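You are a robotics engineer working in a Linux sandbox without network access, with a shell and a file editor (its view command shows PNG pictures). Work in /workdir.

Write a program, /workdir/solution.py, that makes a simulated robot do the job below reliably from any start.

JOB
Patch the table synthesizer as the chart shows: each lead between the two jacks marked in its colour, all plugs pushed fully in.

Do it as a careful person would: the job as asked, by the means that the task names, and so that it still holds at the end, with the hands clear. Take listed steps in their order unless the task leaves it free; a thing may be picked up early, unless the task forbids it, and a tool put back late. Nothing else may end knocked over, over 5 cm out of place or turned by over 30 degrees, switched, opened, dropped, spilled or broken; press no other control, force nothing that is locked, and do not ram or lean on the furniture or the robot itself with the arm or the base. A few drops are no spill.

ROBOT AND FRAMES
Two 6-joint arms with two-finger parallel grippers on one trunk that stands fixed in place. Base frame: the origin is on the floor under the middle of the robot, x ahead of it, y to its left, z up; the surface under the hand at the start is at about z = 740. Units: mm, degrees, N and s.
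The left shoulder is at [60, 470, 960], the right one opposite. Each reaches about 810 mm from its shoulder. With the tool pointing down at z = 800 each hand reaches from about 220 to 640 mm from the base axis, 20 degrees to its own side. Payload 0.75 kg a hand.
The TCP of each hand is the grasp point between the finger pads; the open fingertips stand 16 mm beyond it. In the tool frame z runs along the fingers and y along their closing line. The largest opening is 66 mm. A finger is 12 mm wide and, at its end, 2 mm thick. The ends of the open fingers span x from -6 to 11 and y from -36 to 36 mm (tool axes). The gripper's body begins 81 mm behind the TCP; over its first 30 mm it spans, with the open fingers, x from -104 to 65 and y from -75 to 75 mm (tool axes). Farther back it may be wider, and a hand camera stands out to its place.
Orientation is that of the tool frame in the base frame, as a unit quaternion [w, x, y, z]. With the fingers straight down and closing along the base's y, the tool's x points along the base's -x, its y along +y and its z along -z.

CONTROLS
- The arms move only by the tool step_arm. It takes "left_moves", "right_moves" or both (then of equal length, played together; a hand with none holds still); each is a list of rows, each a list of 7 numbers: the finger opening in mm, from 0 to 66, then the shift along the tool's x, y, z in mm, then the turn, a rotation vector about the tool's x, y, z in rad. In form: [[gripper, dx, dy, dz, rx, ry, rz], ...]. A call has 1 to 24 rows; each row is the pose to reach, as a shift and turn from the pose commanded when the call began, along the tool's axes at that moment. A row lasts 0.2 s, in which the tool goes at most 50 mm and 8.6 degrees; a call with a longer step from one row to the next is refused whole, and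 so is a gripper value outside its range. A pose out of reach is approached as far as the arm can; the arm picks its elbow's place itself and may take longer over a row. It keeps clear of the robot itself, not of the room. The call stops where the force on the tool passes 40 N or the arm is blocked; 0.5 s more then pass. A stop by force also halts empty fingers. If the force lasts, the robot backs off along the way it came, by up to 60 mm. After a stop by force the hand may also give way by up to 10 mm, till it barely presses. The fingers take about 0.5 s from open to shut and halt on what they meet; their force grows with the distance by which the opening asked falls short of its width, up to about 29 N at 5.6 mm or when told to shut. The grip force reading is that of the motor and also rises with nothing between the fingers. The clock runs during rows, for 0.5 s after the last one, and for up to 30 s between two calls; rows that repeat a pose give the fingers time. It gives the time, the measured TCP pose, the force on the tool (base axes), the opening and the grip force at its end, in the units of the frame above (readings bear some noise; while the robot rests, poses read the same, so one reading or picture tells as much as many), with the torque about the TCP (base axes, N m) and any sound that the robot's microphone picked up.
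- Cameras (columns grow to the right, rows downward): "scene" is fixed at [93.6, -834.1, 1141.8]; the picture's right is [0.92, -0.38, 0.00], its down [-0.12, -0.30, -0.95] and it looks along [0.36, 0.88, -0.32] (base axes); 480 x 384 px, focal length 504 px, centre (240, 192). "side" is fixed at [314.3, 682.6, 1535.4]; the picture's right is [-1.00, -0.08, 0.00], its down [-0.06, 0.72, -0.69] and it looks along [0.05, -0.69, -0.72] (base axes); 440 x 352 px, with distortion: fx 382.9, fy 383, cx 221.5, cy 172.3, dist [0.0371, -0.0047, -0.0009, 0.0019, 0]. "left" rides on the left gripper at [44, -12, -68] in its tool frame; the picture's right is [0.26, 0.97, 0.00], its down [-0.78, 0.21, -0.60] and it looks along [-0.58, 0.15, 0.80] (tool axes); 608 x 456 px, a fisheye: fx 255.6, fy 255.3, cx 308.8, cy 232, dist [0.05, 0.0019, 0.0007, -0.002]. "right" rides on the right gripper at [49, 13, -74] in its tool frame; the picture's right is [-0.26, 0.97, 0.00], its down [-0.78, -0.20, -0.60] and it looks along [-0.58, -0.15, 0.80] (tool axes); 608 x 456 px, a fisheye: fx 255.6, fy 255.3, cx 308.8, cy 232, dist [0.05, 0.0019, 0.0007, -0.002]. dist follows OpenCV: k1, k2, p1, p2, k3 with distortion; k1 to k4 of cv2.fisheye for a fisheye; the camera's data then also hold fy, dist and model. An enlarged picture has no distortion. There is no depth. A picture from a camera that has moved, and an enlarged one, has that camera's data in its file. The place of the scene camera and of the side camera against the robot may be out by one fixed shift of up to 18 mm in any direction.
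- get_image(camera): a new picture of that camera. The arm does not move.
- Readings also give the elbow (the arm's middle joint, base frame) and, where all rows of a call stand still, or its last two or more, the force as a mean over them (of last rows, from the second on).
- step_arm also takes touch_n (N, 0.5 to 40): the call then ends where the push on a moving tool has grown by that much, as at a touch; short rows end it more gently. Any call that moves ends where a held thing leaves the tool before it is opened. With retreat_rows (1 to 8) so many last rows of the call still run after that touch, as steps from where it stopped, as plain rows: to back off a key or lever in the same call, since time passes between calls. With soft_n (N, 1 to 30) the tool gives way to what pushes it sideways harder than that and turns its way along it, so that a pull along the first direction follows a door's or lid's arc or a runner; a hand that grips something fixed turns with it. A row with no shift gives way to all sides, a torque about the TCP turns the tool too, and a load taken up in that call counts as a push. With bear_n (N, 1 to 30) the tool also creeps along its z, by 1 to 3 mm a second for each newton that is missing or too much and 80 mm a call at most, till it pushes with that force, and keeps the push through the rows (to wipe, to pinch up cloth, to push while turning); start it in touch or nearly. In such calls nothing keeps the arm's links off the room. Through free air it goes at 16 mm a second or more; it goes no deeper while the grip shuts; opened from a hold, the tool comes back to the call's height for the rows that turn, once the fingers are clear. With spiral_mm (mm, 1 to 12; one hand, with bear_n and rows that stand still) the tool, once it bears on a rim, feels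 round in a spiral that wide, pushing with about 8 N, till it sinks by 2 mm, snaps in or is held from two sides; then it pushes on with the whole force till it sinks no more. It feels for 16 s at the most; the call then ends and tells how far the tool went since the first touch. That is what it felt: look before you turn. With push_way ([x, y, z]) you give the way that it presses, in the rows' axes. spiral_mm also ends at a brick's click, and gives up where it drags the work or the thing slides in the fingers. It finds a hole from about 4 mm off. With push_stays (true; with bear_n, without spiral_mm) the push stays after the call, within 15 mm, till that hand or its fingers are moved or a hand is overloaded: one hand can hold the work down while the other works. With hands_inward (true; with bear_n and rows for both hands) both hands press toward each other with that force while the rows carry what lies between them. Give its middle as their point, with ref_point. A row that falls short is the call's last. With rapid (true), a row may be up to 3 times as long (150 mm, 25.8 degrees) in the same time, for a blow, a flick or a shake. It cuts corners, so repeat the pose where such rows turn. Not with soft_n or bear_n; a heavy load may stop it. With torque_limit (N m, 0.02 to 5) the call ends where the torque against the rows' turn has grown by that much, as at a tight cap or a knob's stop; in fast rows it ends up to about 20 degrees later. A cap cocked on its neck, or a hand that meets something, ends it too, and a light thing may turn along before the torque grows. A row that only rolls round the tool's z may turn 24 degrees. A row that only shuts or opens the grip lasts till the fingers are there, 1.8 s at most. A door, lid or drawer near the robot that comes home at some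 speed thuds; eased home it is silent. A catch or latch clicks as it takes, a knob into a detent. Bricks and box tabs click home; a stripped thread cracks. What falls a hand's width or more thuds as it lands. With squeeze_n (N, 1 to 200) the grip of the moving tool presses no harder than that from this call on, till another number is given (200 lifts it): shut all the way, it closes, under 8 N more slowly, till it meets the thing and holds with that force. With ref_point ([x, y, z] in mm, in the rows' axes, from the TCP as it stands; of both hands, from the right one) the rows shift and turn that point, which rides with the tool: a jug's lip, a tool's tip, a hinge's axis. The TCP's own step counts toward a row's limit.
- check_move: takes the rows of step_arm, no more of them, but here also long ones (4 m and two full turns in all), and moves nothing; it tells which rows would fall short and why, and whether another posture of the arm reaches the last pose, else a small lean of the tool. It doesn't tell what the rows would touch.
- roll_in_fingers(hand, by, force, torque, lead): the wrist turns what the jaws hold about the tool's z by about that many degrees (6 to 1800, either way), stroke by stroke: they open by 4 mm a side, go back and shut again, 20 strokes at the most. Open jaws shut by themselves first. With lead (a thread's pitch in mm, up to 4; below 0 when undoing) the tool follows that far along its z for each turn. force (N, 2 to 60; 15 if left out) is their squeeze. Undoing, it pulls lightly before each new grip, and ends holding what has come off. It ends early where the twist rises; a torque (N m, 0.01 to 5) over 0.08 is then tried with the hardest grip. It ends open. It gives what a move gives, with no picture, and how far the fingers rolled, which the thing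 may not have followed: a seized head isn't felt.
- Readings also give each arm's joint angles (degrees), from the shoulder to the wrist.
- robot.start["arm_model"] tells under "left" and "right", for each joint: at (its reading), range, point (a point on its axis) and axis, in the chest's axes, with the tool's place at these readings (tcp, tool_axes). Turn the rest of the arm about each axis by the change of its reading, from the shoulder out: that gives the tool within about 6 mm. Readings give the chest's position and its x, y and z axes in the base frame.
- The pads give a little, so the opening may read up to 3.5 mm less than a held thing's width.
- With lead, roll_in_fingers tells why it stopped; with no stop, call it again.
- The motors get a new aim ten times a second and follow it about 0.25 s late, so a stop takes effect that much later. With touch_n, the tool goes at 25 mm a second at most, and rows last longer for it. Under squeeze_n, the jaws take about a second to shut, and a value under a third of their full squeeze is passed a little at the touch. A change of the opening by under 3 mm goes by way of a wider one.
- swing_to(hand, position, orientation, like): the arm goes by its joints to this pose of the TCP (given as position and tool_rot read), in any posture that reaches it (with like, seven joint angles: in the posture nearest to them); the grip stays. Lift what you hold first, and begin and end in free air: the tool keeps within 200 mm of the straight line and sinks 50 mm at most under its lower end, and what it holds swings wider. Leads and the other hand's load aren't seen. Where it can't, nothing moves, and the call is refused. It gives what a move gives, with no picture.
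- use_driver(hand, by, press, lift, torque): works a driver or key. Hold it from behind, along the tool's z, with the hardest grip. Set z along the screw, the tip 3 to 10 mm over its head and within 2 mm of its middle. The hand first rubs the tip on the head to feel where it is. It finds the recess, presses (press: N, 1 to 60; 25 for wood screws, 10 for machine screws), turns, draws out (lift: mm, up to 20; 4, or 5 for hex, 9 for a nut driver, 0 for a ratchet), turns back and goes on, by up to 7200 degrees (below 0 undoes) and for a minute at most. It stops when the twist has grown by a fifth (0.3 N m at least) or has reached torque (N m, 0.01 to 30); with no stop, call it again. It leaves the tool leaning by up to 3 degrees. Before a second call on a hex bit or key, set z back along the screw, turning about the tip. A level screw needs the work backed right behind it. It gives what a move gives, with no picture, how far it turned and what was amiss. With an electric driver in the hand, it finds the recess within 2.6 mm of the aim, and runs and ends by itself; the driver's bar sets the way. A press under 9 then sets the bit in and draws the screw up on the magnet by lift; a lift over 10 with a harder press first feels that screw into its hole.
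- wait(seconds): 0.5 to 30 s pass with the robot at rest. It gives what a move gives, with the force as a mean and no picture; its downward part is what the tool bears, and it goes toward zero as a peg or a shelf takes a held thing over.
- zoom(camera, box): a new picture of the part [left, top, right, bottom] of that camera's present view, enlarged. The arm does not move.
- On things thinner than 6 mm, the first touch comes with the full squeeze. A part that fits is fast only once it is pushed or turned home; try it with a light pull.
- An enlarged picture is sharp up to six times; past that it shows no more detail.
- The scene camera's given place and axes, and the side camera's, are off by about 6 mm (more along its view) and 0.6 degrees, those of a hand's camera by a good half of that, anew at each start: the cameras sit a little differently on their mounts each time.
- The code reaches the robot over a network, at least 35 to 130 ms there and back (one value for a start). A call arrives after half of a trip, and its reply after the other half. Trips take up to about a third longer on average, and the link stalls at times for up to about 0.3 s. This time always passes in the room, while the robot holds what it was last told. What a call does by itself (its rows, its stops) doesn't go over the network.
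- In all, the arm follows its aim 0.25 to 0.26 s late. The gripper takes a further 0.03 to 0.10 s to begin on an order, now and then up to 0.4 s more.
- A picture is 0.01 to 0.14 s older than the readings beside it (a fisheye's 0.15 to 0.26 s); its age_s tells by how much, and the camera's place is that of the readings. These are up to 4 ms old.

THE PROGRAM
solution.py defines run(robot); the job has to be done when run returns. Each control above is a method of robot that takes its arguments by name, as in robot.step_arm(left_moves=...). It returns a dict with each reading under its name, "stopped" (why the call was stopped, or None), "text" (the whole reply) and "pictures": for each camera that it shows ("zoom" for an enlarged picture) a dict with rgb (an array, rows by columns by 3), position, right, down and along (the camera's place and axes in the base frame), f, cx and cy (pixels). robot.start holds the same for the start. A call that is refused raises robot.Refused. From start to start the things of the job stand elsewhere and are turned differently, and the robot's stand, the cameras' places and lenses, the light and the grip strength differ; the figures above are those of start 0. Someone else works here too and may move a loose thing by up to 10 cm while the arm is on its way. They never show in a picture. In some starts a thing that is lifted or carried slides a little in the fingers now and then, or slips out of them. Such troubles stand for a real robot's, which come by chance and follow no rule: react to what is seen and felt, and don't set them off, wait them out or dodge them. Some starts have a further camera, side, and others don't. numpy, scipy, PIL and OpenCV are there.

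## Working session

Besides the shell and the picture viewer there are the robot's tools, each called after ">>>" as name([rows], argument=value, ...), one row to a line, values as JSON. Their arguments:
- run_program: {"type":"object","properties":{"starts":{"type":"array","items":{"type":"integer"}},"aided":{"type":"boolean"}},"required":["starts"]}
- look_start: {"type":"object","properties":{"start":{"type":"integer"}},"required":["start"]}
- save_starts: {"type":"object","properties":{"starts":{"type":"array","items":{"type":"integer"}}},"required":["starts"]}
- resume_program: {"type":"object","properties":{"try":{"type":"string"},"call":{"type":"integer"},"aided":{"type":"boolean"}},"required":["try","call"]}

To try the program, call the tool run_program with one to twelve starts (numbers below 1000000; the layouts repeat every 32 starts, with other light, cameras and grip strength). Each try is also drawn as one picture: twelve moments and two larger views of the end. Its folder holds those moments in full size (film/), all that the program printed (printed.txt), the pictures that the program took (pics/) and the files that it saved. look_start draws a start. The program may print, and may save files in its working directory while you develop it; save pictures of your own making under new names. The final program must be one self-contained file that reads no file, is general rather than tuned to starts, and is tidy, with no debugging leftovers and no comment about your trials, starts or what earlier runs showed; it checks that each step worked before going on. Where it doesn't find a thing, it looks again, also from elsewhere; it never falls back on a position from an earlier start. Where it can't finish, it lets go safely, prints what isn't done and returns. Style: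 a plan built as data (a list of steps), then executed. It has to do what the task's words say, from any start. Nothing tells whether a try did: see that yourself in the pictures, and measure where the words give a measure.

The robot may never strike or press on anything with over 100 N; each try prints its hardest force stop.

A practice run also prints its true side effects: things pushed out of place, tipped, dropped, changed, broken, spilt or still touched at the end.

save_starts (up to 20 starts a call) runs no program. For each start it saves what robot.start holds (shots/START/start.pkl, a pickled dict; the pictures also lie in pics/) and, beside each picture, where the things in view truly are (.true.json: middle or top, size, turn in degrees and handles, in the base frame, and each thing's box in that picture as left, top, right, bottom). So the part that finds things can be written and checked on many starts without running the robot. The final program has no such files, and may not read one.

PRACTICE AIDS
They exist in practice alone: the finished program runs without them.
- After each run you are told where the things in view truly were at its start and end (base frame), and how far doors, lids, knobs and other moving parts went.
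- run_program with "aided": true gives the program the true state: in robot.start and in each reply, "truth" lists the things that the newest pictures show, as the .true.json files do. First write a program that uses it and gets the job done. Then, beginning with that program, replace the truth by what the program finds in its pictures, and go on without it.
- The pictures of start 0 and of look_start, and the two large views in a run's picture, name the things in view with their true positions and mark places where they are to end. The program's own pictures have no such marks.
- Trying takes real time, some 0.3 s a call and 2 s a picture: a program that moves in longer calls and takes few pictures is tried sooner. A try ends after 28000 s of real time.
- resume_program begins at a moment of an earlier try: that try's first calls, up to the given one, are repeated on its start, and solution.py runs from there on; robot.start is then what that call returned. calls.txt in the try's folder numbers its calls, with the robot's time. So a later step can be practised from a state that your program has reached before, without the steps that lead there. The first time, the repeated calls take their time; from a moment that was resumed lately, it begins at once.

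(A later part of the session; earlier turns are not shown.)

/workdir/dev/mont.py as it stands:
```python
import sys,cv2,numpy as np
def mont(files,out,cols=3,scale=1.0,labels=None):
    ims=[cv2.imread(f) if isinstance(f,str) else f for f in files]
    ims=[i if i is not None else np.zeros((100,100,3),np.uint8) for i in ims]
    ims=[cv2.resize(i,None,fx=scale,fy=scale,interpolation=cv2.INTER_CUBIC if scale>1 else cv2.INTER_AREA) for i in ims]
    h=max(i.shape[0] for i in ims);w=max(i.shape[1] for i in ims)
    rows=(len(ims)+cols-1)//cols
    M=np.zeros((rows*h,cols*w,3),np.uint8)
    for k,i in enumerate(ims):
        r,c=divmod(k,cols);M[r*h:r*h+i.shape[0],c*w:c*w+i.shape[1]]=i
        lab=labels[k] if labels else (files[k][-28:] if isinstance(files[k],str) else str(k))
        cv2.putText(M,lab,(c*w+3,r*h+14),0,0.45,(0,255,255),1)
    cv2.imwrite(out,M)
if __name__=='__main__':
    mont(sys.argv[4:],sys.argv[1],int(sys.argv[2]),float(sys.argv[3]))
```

View /workdir/view/a.png

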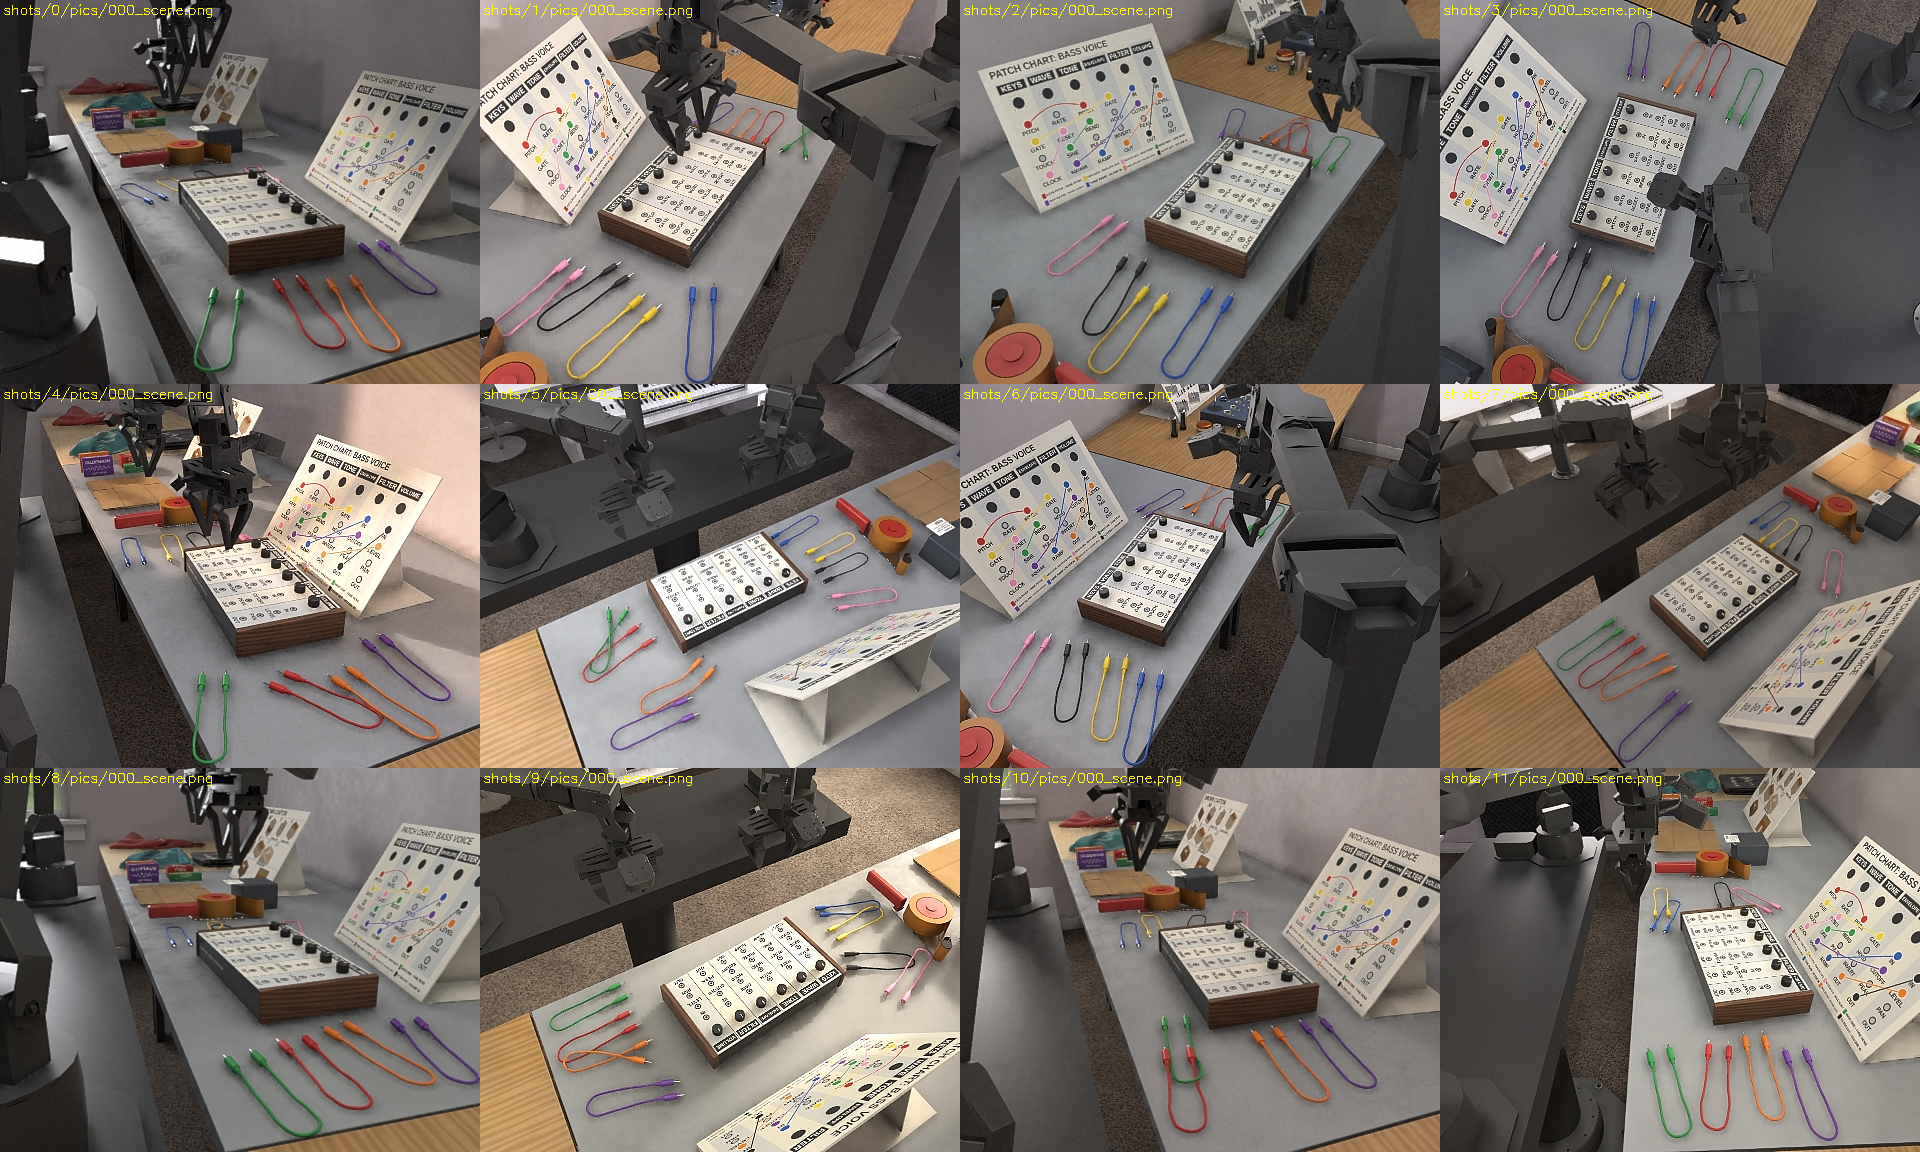

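View /workdir/view/b.png

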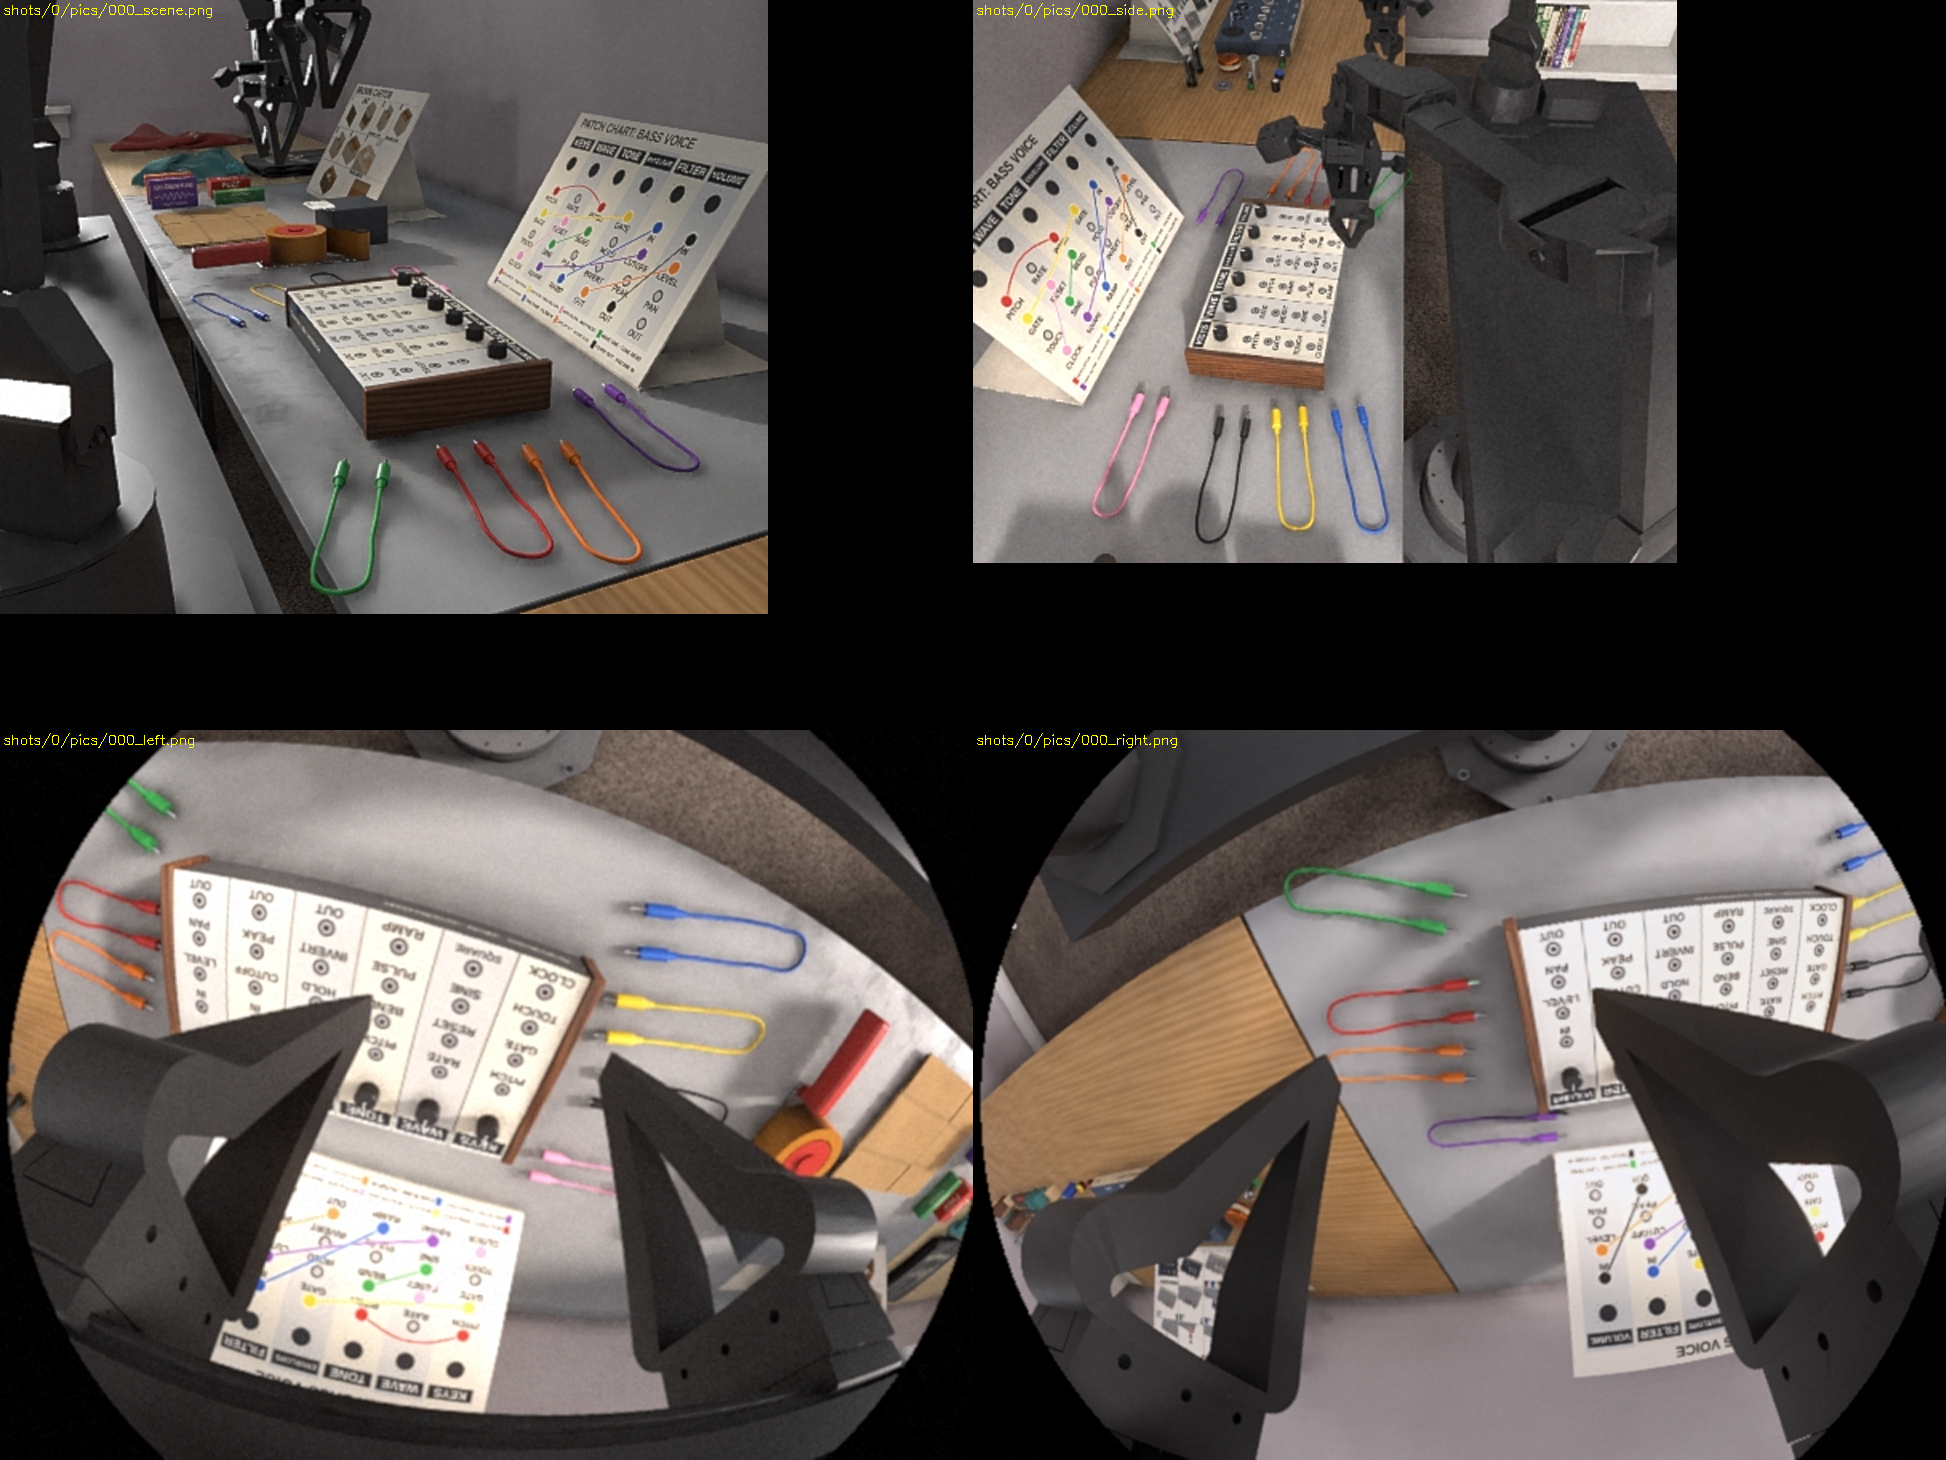

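```bash
cd /workdir; python3 dev/mont.py view/a.png 4 1 shots/{12..23}/pics/000_scene.png;python3 dev/mont.py view/b.png 4 1 shots/{24..31}/pics/000_scene.png
python3 -c "
import json,glob,pickle
for s in range(32):
    T={}
    for f in glob.glob(f'shots/{s}/pics/*.true.json'):
        for t in json.load(open(f))['things']:
            T[(t['name'],tuple(t['centre']))]=t
    d=pickle.load(open(f'shots/{s}/start.pkl','rb'))
    print(s,list(d['pictures']),d['left_position'],d['right_position'],d['chest position'],[ (c,p['f'],p['rgb'].shape[:2],p.get('model')) for c,p in d['pictures'].items()])
    print('    ',sorted(set(k[0] for k in T if 'plug' not in k[0])), [(k[0][:3],k[1]) for k in T if 'red plug' in k[0] or 'pink plug' in k[0]])
"
```

```text
0 ['scene', 'right', 'left', 'side'] [340.8, 96.9, 1000.7] [306.5, -178.1, 1083.8] [0.2, -0.2, 960.1] [('scene', 503.5, (384, 480), None), ('right', 255.6, (456, 608), 'fisheye'), ('left', 255.6, (456, 608), 'fisheye'), ('side', 382.9, (352, 440), 'radial')]
     ['blue patch lead', 'green patch lead', 'pink patch lead', 'purple patch lead', 'red patch lead', 'yellow patch lead'] [('red', (402.0, -239.0, 746.0)), ('red', (439.0, -244.0, 746.0)), ('pin', (596.0, 229.0, 746.0)), ('pin', (634.0, 226.0, 746.0))]
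1 ['scene', 'right', 'left', 'side'] [364.2, 288.6, 1057.2] [339.1, -100.5, 1022.9] [0.0, -0.1, 960.0] [('scene', 476.7, (384, 480), None), ('right', 255.6, (456, 608), 'fisheye'), ('left', 255.6, (456, 608), 'fisheye'), ('side', 371.5, (352, 440), 'radial')]
     ['blue patch lead', 'green patch lead', 'pink patch lead', 'purple patch lead', 'red patch lead', 'yellow patch lead'] [('red', (408.0, -151.0, 746.0)), ('red', (441.0, -140.0, 746.0)), ('pin', (559.0, 397.0, 746.0)), ('pin', (596.0, 392.0, 746.0))]
2 ['scene', 'right', 'left', 'side'] [279.4, 77.2, 1051.8] [386.4, -235.9, 1010.5] [-0.0, -0.1, 960.0] [('scene', 503.7, (384, 480), None), ('right', 255.6, (456, 608), 'fisheye'), ('left', 255.6, (456, 608), 'fisheye'), ('side', 478.0, (352, 440), 'radial')]
     ['blue patch lead', 'green patch lead', 'pink patch lead', 'purple patch lead', 'red patch lead', 'yellow patch lead'] [('red', (444.0, -259.0, 746.0)), ('red', (479.0, -243.0, 746.0)), ('pin', (629.0, 194.0, 746.0)), ('pin', (666.0, 192.0, 746.0))]
3 ['scene', 'right', 'left', 'side'] [283.1, 65.6, 1047.7] [458.2, -327.7, 1005.4] [0.0, -0.0, 960.0] [('scene', 432.6, (384, 480), None), ('right', 255.6, (456, 608), 'fisheye'), ('left', 255.6, (456, 608), 'fisheye'), ('side', 478.0, (352, 440), 'radial')]
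     ['blue patch lead', 'green patch lead', 'pink patch lead', 'purple patch lead', 'red patch lead', 'yellow patch lead'] [('red', (444.0, -327.0, 746.0)), ('red', (482.0, -325.0, 746.0)), ('pin', (604.0, 235.0, 746.0)), ('pin', (642.0, 231.0, 746.0))]
4 ['scene', 'right', 'left', 'side'] [342.2, 91.4, 1028.2] [389.7, -151.0, 974.2] [0.1, -0.2, 960.0] [('scene', 501.6, (384, 480), None), ('right', 255.6, (456, 608), 'fisheye'), ('left', 255.6, (456, 608), 'fisheye'), ('side', 335.7, (352, 440), 'radial')]
     ['blue patch lead', 'green patch lead', 'pink patch lead', 'purple patch lead', 'red patch lead', 'yellow patch lead'] [('red', (440.0, -257.0, 746.0)), ('red', (475.0, -241.0, 746.0)), ('pin', (638.0, 306.0, 746.0)), ('pin', (653.0, 308.0, 746.0))]
5 ['scene', 'right', 'left', 'side'] [335.4, 112.6, 999.5] [362.4, -209.3, 1031.0] [-0.1, 0.1, 960.0] [('scene', 376.6, (384, 480), None), ('right', 255.6, (456, 608), 'fisheye'), ('left', 255.6, (456, 608), 'fisheye'), ('side', 401.4, (352, 440), 'radial')]
     ['blue patch lead', 'green patch lead', 'pink patch lead', 'purple patch lead', 'red patch lead', 'yellow patch lead'] [('red', (379.0, -288.0, 746.0)), ('red', (431.0, -271.0, 746.0)), ('pin', (559.0, 204.0, 746.0)), ('pin', (595.0, 191.0, 746.0))]
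6 ['scene', 'right', 'left', 'side'] [270.2, 106.4, 1066.0] [357.7, -215.9, 1026.3] [-0.1, -0.2, 960.1] [('scene', 424.8, (384, 480), None), ('right', 255.6, (456, 608), 'fisheye'), ('left', 255.6, (456, 608), 'fisheye'), ('side', 478.0, (352, 440), 'radial')]
     ['blue patch lead', 'green patch lead', 'pink patch lead', 'purple patch lead', 'red patch lead', 'yellow patch lead'] [('red', (480.0, -240.0, 746.0)), ('red', (513.0, -238.0, 746.0)), ('pin', (649.0, 282.0, 746.0)), ('pin', (686.0, 290.0, 746.0))]
7 ['scene', 'right', 'left', 'side'] [365.1, 204.3, 1004.5] [337.8, -106.5, 1048.8] [0.0, -0.1, 960.1] [('scene', 364.6, (384, 480), None), ('right', 255.6, (456, 608), 'fisheye'), ('left', 255.6, (456, 608), 'fisheye'), ('side', 437.5, (352, 440), 'radial')]
     ['blue patch lead', 'green patch lead', 'pink patch lead', 'purple patch lead', 'red patch lead', 'yellow patch lead'] [('red', (394.0, -205.0, 746.0)), ('red', (432.0, -207.0, 746.0)), ('pin', (626.0, 286.0, 746.0)), ('pin', (660.0, 302.0, 746.0))]
8 ['scene', 'right', 'left', 'side'] [359.9, 213.2, 1030.1] [333.4, -118.2, 1003.3] [0.0, 0.1, 960.0] [('scene', 527.5, (384, 480), None), ('right', 255.6, (456, 608), 'fisheye'), ('left', 255.6, (456, 608), 'fisheye'), ('side', 478.0, (352, 440), 'radial')]
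     ['blue patch lead', 'green patch lead', 'pink patch lead', 'purple patch lead', 'red patch lead', 'yellow patch lead'] [('red', (381.0, -210.0, 746.0)), ('red', (419.0, -206.0, 746.0)), ('pin', (589.0, 313.0, 746.0)), ('pin', (625.0, 301.0, 746.0))]
9 ['scene', 'right', 'left', 'side'] [379.7, 175.3, 1004.5] [330.7, -126.6, 1007.9] [0.1, -0.1, 960.0] [('scene', 426.9, (384, 480), None), ('right', 255.6, (456, 608), 'fisheye'), ('left', 255.6, (456, 608), 'fisheye'), ('side', 362.9, (352, 440), 'radial')]
     ['blue patch lead', 'green patch lead', 'pink patch lead', 'purple patch lead', 'red patch lead', 'yellow patch lead'] [('red', (413.0, -212.0, 746.0)), ('red', (451.0, -211.0, 746.0)), ('pin', (650.0, 343.0, 746.0)), ('pin', (685.0, 359.0, 746.0))]
10 ['scene', 'right', 'left', 'side'] [382.4, 296.1, 1004.6] [288.4, -31.0, 1036.4] [0.1, -0.0, 960.2] [('scene', 474.3, (384, 480), None), ('right', 255.6, (456, 608), 'fisheye'), ('left', 255.6, (456, 608), 'fisheye'), ('side', 356.1, (352, 440), 'radial')]
     ['blue patch lead', 'green patch lead', 'pink patch lead', 'purple patch lead', 'red patch lead', 'yellow patch lead'] [('red', (296.0, -115.0, 746.0)), ('red', (334.0, -122.0, 746.0)), ('pin', (605.0, 366.0, 746.0)), ('pin', (640.0, 350.0, 746.0))]
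11 ['scene', 'right', 'left', 'side'] [325.1, 140.6, 1004.4] [324.6, -142.1, 1039.4] [-0.1, 0.1, 960.0] [('scene', 414.4, (384, 480), None), ('right', 255.6, (456, 608), 'fisheye'), ('left', 255.6, (456, 608), 'fisheye'), ('side', 417.9, (352, 440), 'radial')]
     ['blue patch lead', 'green patch lead', 'pink patch lead', 'purple patch lead', 'red patch lead', 'yellow patch lead'] [('red', (447.0, -249.0, 746.0)), ('red', (485.0, -255.0, 746.0)), ('pin', (665.0, 249.0, 746.0)), ('pin', (696.0, 271.0, 746.0))]
12 ['scene', 'right', 'left', 'side'] [351.3, 44.6, 1025.6] [391.6, -288.5, 1077.3] [0.1, 0.0, 960.0] [('scene', 471.3, (384, 480), None), ('right', 255.6, (456, 608), 'fisheye'), ('left', 255.6, (456, 608), 'fisheye'), ('side', 333.3, (352, 440), 'radial')]
     ['blue patch lead', 'green patch lead', 'pink patch lead', 'purple patch lead', 'red patch lead', 'yellow patch lead'] [('red', (399.0, -286.0, 746.0)), ('red', (436.0, -292.0, 746.0)), ('pin', (572.0, 205.0, 746.0)), ('pin', (609.0, 196.0, 746.0))]
13 ['scene', 'right', 'left', 'side'] [368.2, 246.9, 1061.1] [331.5, -124.8, 1054.4] [0.0, -0.0, 960.2] [('scene', 499.9, (384, 480), None), ('right', 255.6, (456, 608), 'fisheye'), ('left', 255.6, (456, 608), 'fisheye'), ('side', 354.3, (352, 440), 'radial')]
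     ['blue patch lead', 'green patch lead', 'pink patch lead', 'purple patch lead', 'red patch lead', 'yellow patch lead'] [('red', (387.0, -171.0, 746.0)), ('red', (425.0, -170.0, 746.0)), ('pin', (578.0, 329.0, 746.0)), ('pin', (593.0, 341.0, 747.0))]
14 ['scene', 'right', 'left', 'side'] [343.9, 85.4, 999.7] [307.5, -175.2, 1094.2] [-0.1, 0.2, 960.1] [('scene', 527.5, (384, 480), None), ('right', 255.6, (456, 608), 'fisheye'), ('left', 255.6, (456, 608), 'fisheye'), ('side', 340.1, (352, 440), 'radial')]
     ['blue patch lead', 'green patch lead', 'pink patch lead', 'purple patch lead', 'red patch lead', 'yellow patch lead'] [('red', (394.0, -225.0, 746.0)), ('red', (429.0, -217.0, 746.0)), ('pin', (580.0, 210.0, 746.0)), ('pin', (611.0, 233.0, 746.0))]
15 ['scene', 'right', 'left', 'side'] [332.7, 122.4, 1009.2] [309.6, -172.3, 1101.6] [-0.1, -0.0, 960.0] [('scene', 510.5, (384, 480), None), ('right', 255.6, (456, 608), 'fisheye'), ('left', 255.6, (456, 608), 'fisheye'), ('side', 356.0, (352, 440), 'radial')]
     ['blue patch lead', 'green patch lead', 'pink patch lead', 'purple patch lead', 'red patch lead', 'yellow patch lead'] [('red', (399.0, -229.0, 746.0)), ('red', (437.0, -229.0, 746.0)), ('pin', (594.0, 241.0, 746.0)), ('pin', (624.0, 263.0, 746.0))]
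16 ['scene', 'right', 'left', 'side'] [357.7, 273.0, 1023.5] [347.1, -70.6, 996.0] [-0.0, 0.1, 959.8] [('scene', 391.5, (384, 480), None), ('right', 255.6, (456, 608), 'fisheye'), ('left', 255.6, (456, 608), 'fisheye'), ('side', 478.0, (352, 440), 'radial')]
     ['blue patch lead', 'green patch lead', 'pink patch lead', 'purple patch lead', 'red patch lead', 'yellow patch lead'] [('red', (462.0, -131.0, 746.0)), ('red', (482.0, -121.0, 747.0)), ('pin', (652.0, 253.0, 746.0)), ('pin', (688.0, 241.0, 746.0))]
17 ['scene', 'right', 'left', 'side'] [341.5, 241.8, 1077.7] [345.6, -74.8, 974.2] [-0.1, -0.1, 959.8] [('scene', 409.2, (384, 480), None), ('right', 255.6, (456, 608), 'fisheye'), ('left', 255.6, (456, 608), 'fisheye'), ('side', 478.0, (352, 440), 'radial')]
     ['blue patch lead', 'green patch lead', 'pink patch lead', 'purple patch lead', 'red patch lead', 'yellow patch lead'] [('red', (377.0, -145.0, 746.0)), ('red', (415.0, -147.0, 746.0)), ('pin', (549.0, 378.0, 746.0)), ('pin', (586.0, 376.0, 746.0))]
18 ['scene', 'right', 'left', 'side'] [337.5, 107.7, 1044.2] [302.4, -183.7, 1088.7] [-0.0, 0.1, 960.0] [('scene', 409.5, (384, 480), None), ('right', 255.6, (456, 608), 'fisheye'), ('left', 255.6, (456, 608), 'fisheye'), ('side', 478.0, (352, 440), 'radial')]
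     ['blue patch lead', 'green patch lead', 'pink patch lead', 'purple patch lead', 'red patch lead', 'yellow patch lead'] [('red', (451.0, -236.0, 746.0)), ('red', (489.0, -240.0, 746.0)), ('pin', (642.0, 254.0, 746.0)), ('pin', (679.0, 249.0, 746.0))]
19 ['scene', 'right', 'left', 'side'] [332.0, 123.0, 1045.8] [363.5, -206.5, 1044.8] [-0.0, -0.1, 960.0] [('scene', 381.9, (384, 480), None), ('right', 255.6, (456, 608), 'fisheye'), ('left', 255.6, (456, 608), 'fisheye'), ('side', 478.0, (352, 440), 'radial')]
     ['blue patch lead', 'green patch lead', 'pink patch lead', 'purple patch lead', 'red patch lead', 'yellow patch lead'] [('red', (399.0, -229.0, 746.0)), ('red', (436.0, -236.0, 746.0)), ('pin', (551.0, 266.0, 746.0)), ('pin', (589.0, 267.0, 746.0))]
20 ['scene', 'right', 'left', 'side'] [353.7, 3.6, 972.7] [378.5, -306.9, 1007.7] [-0.0, -0.0, 960.0] [('scene', 369.2, (384, 480), None), ('right', 255.6, (456, 608), 'fisheye'), ('left', 255.6, (456, 608), 'fisheye'), ('side', 478.0, (352, 440), 'radial')]
     ['blue patch lead', 'green patch lead', 'pink patch lead', 'purple patch lead', 'red patch lead', 'yellow patch lead'] [('red', (413.0, -363.0, 746.0)), ('red', (451.0, -366.0, 746.0)), ('pin', (655.0, 176.0, 746.0)), ('pin', (693.0, 172.0, 746.0))]
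21 ['scene', 'right', 'left', 'side'] [282.1, 70.2, 1054.6] [371.8, -191.4, 1002.9] [0.0, 0.0, 960.2] [('scene', 344.4, (384, 480), None), ('right', 255.6, (456, 608), 'fisheye'), ('left', 255.6, (456, 608), 'fisheye'), ('side', 478.0, (352, 440), 'radial')]
     ['blue patch lead', 'green patch lead', 'pink patch lead', 'purple patch lead', 'red patch lead', 'yellow patch lead'] [('red', (376.0, -211.0, 746.0)), ('red', (414.0, -213.0, 746.0)), ('pin', (649.0, 255.0, 746.0)), ('pin', (681.0, 233.0, 746.0))]
22 ['scene', 'right', 'left', 'side'] [267.9, 111.6, 1062.6] [268.5, -110.9, 1085.2] [0.1, -0.2, 960.2] [('scene', 484.5, (384, 480), None), ('right', 255.6, (456, 608), 'fisheye'), ('left', 255.6, (456, 608), 'fisheye'), ('side', 366.1, (352, 440), 'radial')]
     ['blue patch lead', 'green patch lead', 'pink patch lead', 'purple patch lead', 'red patch lead', 'yellow patch lead'] [('red', (399.0, -229.0, 746.0)), ('red', (437.0, -229.0, 746.0)), ('pin', (590.0, 318.0, 746.0)), ('pin', (627.0, 309.0, 746.0))]
23 ['scene', 'right', 'left', 'side'] [336.4, 111.7, 1014.9] [322.7, -146.0, 1002.2] [-0.1, -0.1, 960.1] [('scene', 452.4, (384, 480), None), ('right', 255.6, (456, 608), 'fisheye'), ('left', 255.6, (456, 608), 'fisheye'), ('side', 419.3, (352, 440), 'radial')]
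     ['blue patch lead', 'green patch lead', 'pink patch lead', 'purple patch lead', 'red patch lead', 'yellow patch lead'] [('red', (449.0, -232.0, 746.0)), ('red', (487.0, -228.0, 746.0)), ('pin', (641.0, 281.0, 746.0)), ('pin', (675.0, 265.0, 746.0))]
24 ['scene', 'right', 'left', 'side'] [343.3, 84.9, 1029.4] [334.5, -251.2, 1091.5] [-0.1, 0.0, 960.2] [('scene', 392.9, (384, 480), None), ('right', 255.6, (456, 608), 'fisheye'), ('left', 255.6, (456, 608), 'fisheye'), ('side', 350.5, (352, 440), 'radial')]
     ['blue patch lead', 'green patch lead', 'pink patch lead', 'purple patch lead', 'red patch lead', 'yellow patch lead'] [('red', (371.0, -252.0, 746.0)), ('red', (409.0, -260.0, 746.0)), ('pin', (656.0, 156.0, 746.0)), ('pin', (693.0, 152.0, 746.0))]
25 ['scene', 'right', 'left', 'side'] [332.5, 122.4, 1035.0] [341.0, -95.4, 1041.7] [0.0, -0.2, 960.0] [('scene', 527.5, (384, 480), None), ('right', 255.6, (456, 608), 'fisheye'), ('left', 255.6, (456, 608), 'fisheye'), ('side', 363.7, (352, 440), 'radial')]
     ['blue patch lead', 'green patch lead', 'pink patch lead', 'purple patch lead', 'red patch lead', 'yellow patch lead'] [('red', (395.0, -165.0, 746.0)), ('red', (433.0, -161.0, 746.0)), ('pin', (541.0, 347.0, 746.0)), ('pin', (578.0, 355.0, 746.0))]
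26 ['scene', 'right', 'left', 'side'] [329.5, 129.3, 1013.5] [272.1, -99.3, 1070.5] [-0.0, 0.0, 960.0] [('scene', 361.3, (384, 480), None), ('right', 255.6, (456, 608), 'fisheye'), ('left', 255.6, (456, 608), 'fisheye'), ('side', 478.0, (352, 440), 'radial')]
     ['blue patch lead', 'green patch lead', 'pink patch lead', 'purple patch lead', 'red patch lead', 'yellow patch lead'] [('red', (402.0, -206.0, 746.0)), ('red', (439.0, -208.0, 746.0)), ('pin', (558.0, 284.0, 746.0)), ('pin', (592.0, 304.0, 746.0))]
27 ['scene', 'right', 'left', 'side'] [353.1, 29.5, 1003.7] [344.4, -237.2, 1049.1] [0.1, 0.1, 960.0] [('scene', 389.4, (384, 480), None), ('right', 255.6, (456, 608), 'fisheye'), ('left', 255.6, (456, 608), 'fisheye'), ('side', 440.8, (352, 440), 'radial')]
     ['blue patch lead', 'green patch lead', 'pink patch lead', 'purple patch lead', 'red patch lead', 'yellow patch lead'] [('red', (452.0, -330.0, 746.0)), ('red', (490.0, -333.0, 746.0)), ('pin', (640.0, 153.0, 746.0)), ('pin', (676.0, 142.0, 746.0))]
28 ['scene', 'right', 'left', 'side'] [351.5, 45.1, 1029.4] [310.3, -171.2, 1091.2] [0.1, 0.0, 959.8] [('scene', 527.5, (384, 480), None), ('right', 255.6, (456, 608), 'fisheye'), ('left', 255.6, (456, 608), 'fisheye'), ('side', 393.0, (352, 440), 'radial')]
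     ['blue patch lead', 'green patch lead', 'pink patch lead', 'purple patch lead', 'red patch lead', 'yellow patch lead'] [('red', (383.0, -311.0, 746.0)), ('red', (420.0, -315.0, 746.0)), ('pin', (559.0, 183.0, 746.0)), ('pin', (596.0, 188.0, 746.0))]
29 ['scene', 'right', 'left', 'side'] [352.9, 26.9, 972.3] [430.6, -416.6, 1052.4] [0.2, -0.1, 960.0] [('scene', 513.4, (384, 480), None), ('right', 255.6, (456, 608), 'fisheye'), ('left', 255.6, (456, 608), 'fisheye'), ('side', 311.7, (352, 440), 'radial')]
     ['blue patch lead', 'green patch lead', 'pink patch lead', 'purple patch lead', 'red patch lead', 'yellow patch lead'] [('red', (422.0, -357.0, 746.0)), ('red', (459.0, -362.0, 746.0)), ('pin', (657.0, 168.0, 746.0)), ('pin', (695.0, 162.0, 746.0))]
30 ['scene', 'right', 'left', 'side'] [344.1, 82.4, 1001.4] [310.2, -170.3, 1066.9] [0.1, 0.0, 959.9] [('scene', 396.3, (384, 480), None), ('right', 255.6, (456, 608), 'fisheye'), ('left', 255.6, (456, 608), 'fisheye'), ('side', 421.6, (352, 440), 'radial')]
     ['blue patch lead', 'green patch lead', 'pink patch lead', 'purple patch lead', 'red patch lead', 'yellow patch lead'] [('red', (411.0, -248.0, 746.0)), ('red', (444.0, -245.0, 746.0)), ('pin', (607.0, 242.0, 746.0)), ('pin', (645.0, 242.0, 746.0))]
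31 ['scene', 'right', 'left', 'side'] [341.9, 93.0, 995.1] [363.4, -207.8, 1057.1] [-0.1, 0.0, 960.0] [('scene', 506.4, (384, 480), None), ('right', 255.6, (456, 608), 'fisheye'), ('left', 255.6, (456, 608), 'fisheye'), ('side', 432.9, (352, 440), 'radial')]
     ['blue patch lead', 'green patch lead', 'pink patch lead', 'purple patch lead', 'red patch lead', 'yellow patch lead'] [('red', (397.0, -252.0, 746.0)), ('red', (434.0, -259.0, 746.0)), ('pin', (600.0, 263.0, 746.0)), ('pin', (638.0, 265.0, 746.0))]
```

View /workdir/view/a.png

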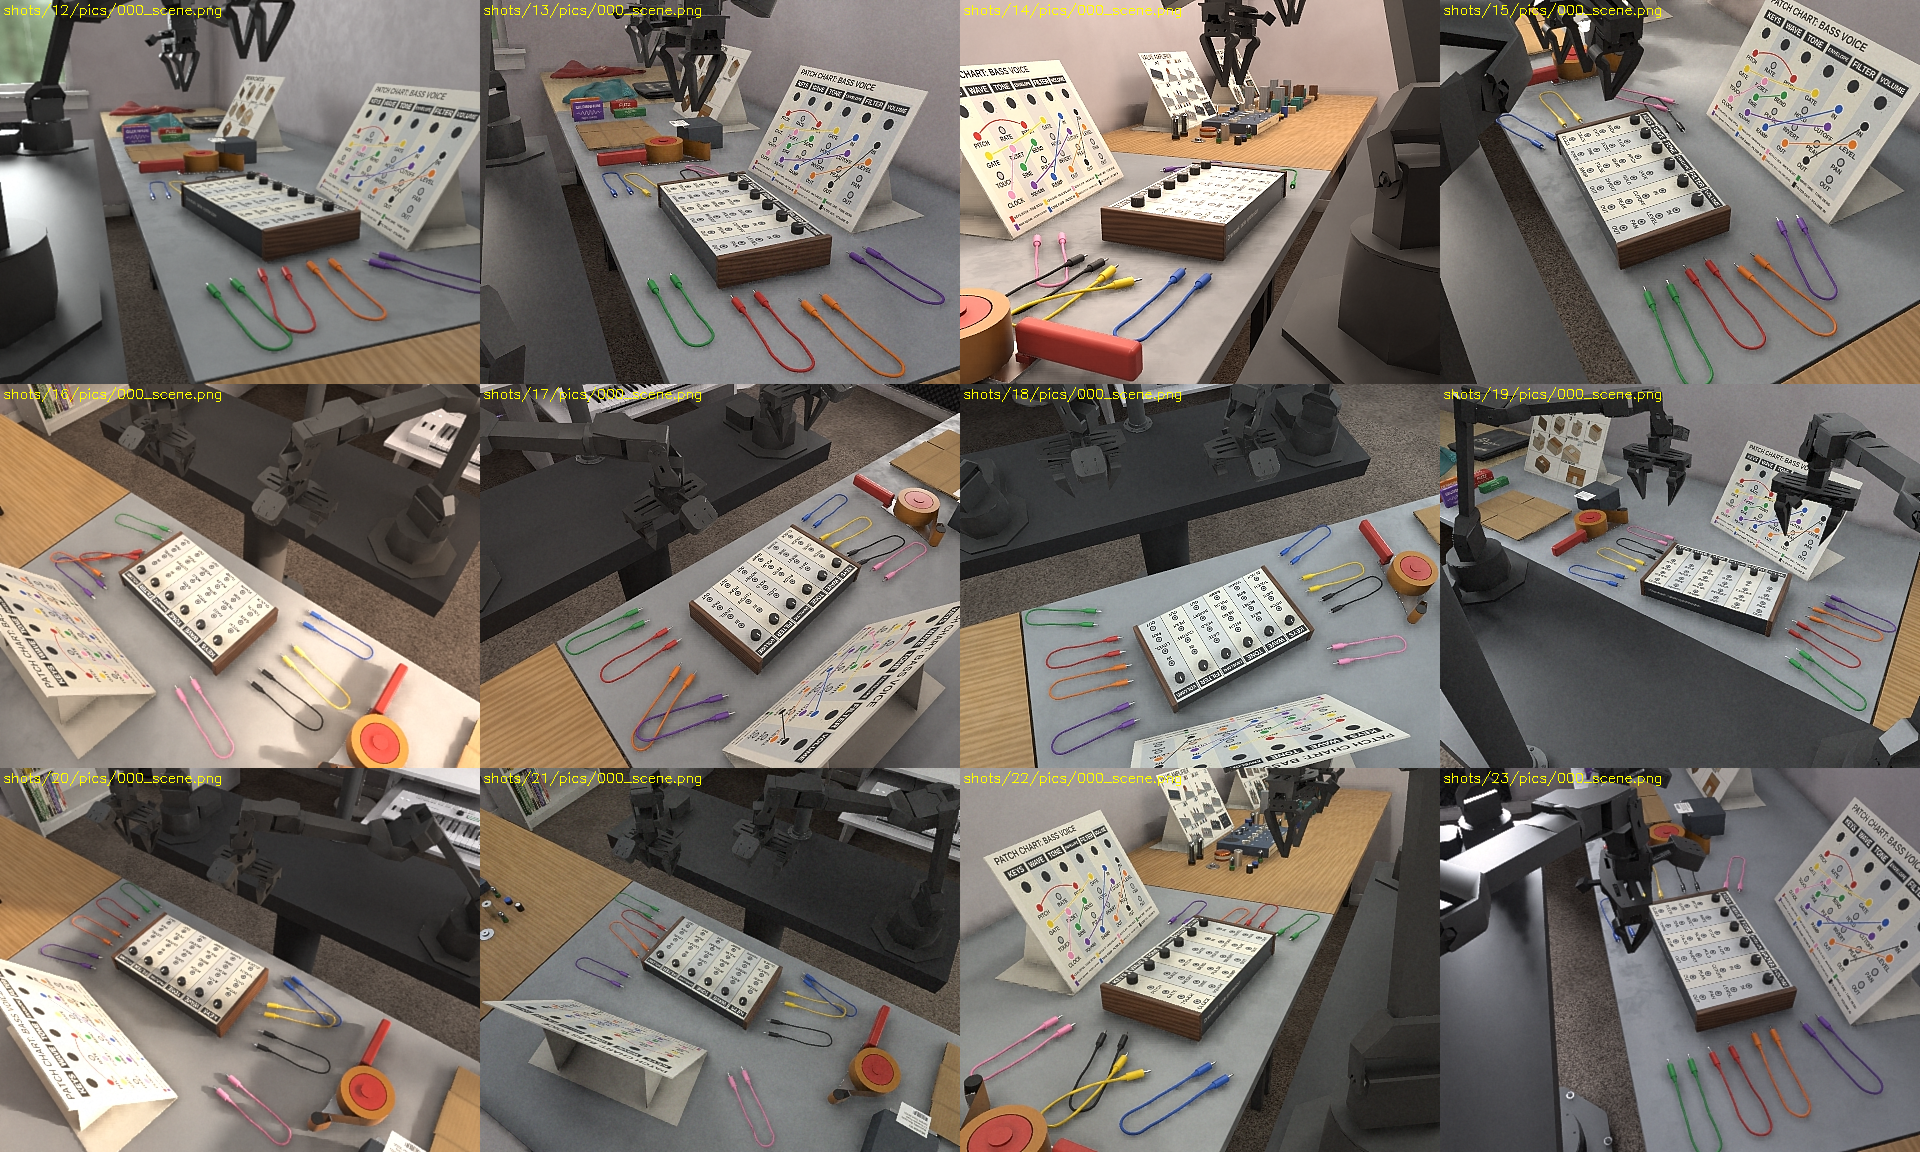

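View /workdir/view/b.png

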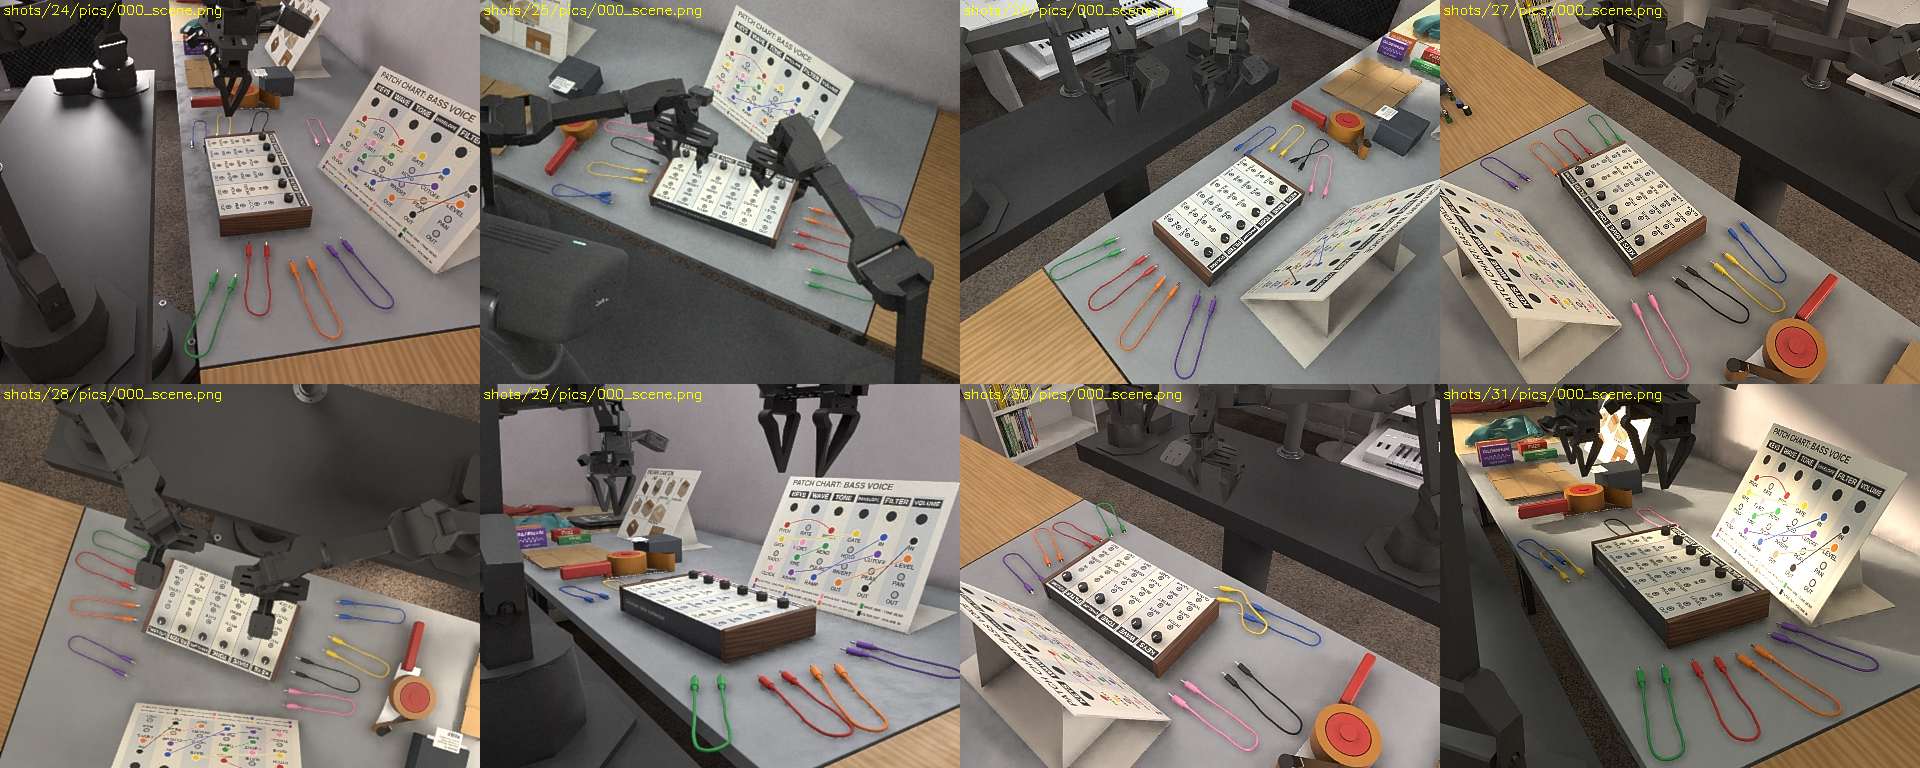

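```bash
cd /workdir; cat > solution.py <<'E'
import time, os, numpy as np
def show(r):
    print({k:v for k,v in r.items() if k not in('pictures','text','arm_model','truth')})
    print('TEXT',r['text'])
    for c,p in r['pictures'].items(): print(' pic',c,{a:(b if a!='rgb' else b.shape) for a,b in p.items()})
    if 'truth' in r: print('truth',r['truth'])
def run(robot):
    print(os.getcwd(), os.listdir('.'), [a for a in dir(robot) if not a.startswith('_')])
    print(robot.start.get('truth'))
    t=time.time()
    r=robot.zoom(camera='scene',box=[0,20,240,212]); show(r); print(time.time()-t)
    r=robot.zoom(camera='scene',box=[170,125,370,285]); print(r.get('truth'));print(time.time()-t)
    r=robot.zoom(camera='scene',box=[150,270,230,334]);print(r.get('truth')); print(time.time()-t)
    r=robot.zoom(camera='left',box=[180,80,420,260]); show(r); print(time.time()-t)
    r=robot.step_arm(left_moves=[[12,0,0,10*i,0,0,0] for i in range(1,11)]); show(r); print(time.time()-t)
    r=robot.get_image(camera='left'); show(r); print(time.time()-t)
    r=robot.zoom(camera='left',box=[100,50,500,350]); print(r['pictures']['zoom']['f'],r['pictures']['zoom']['rgb'].shape); print(time.time()-t)
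    r=robot.wait(seconds=1); show(r); print(time.time()-t)
    r=robot.check_move(left_moves=[[12,0,0,100,0,0.7,0]]); show(r); print(time.time()-t)
E
```

```text
(no output)
```

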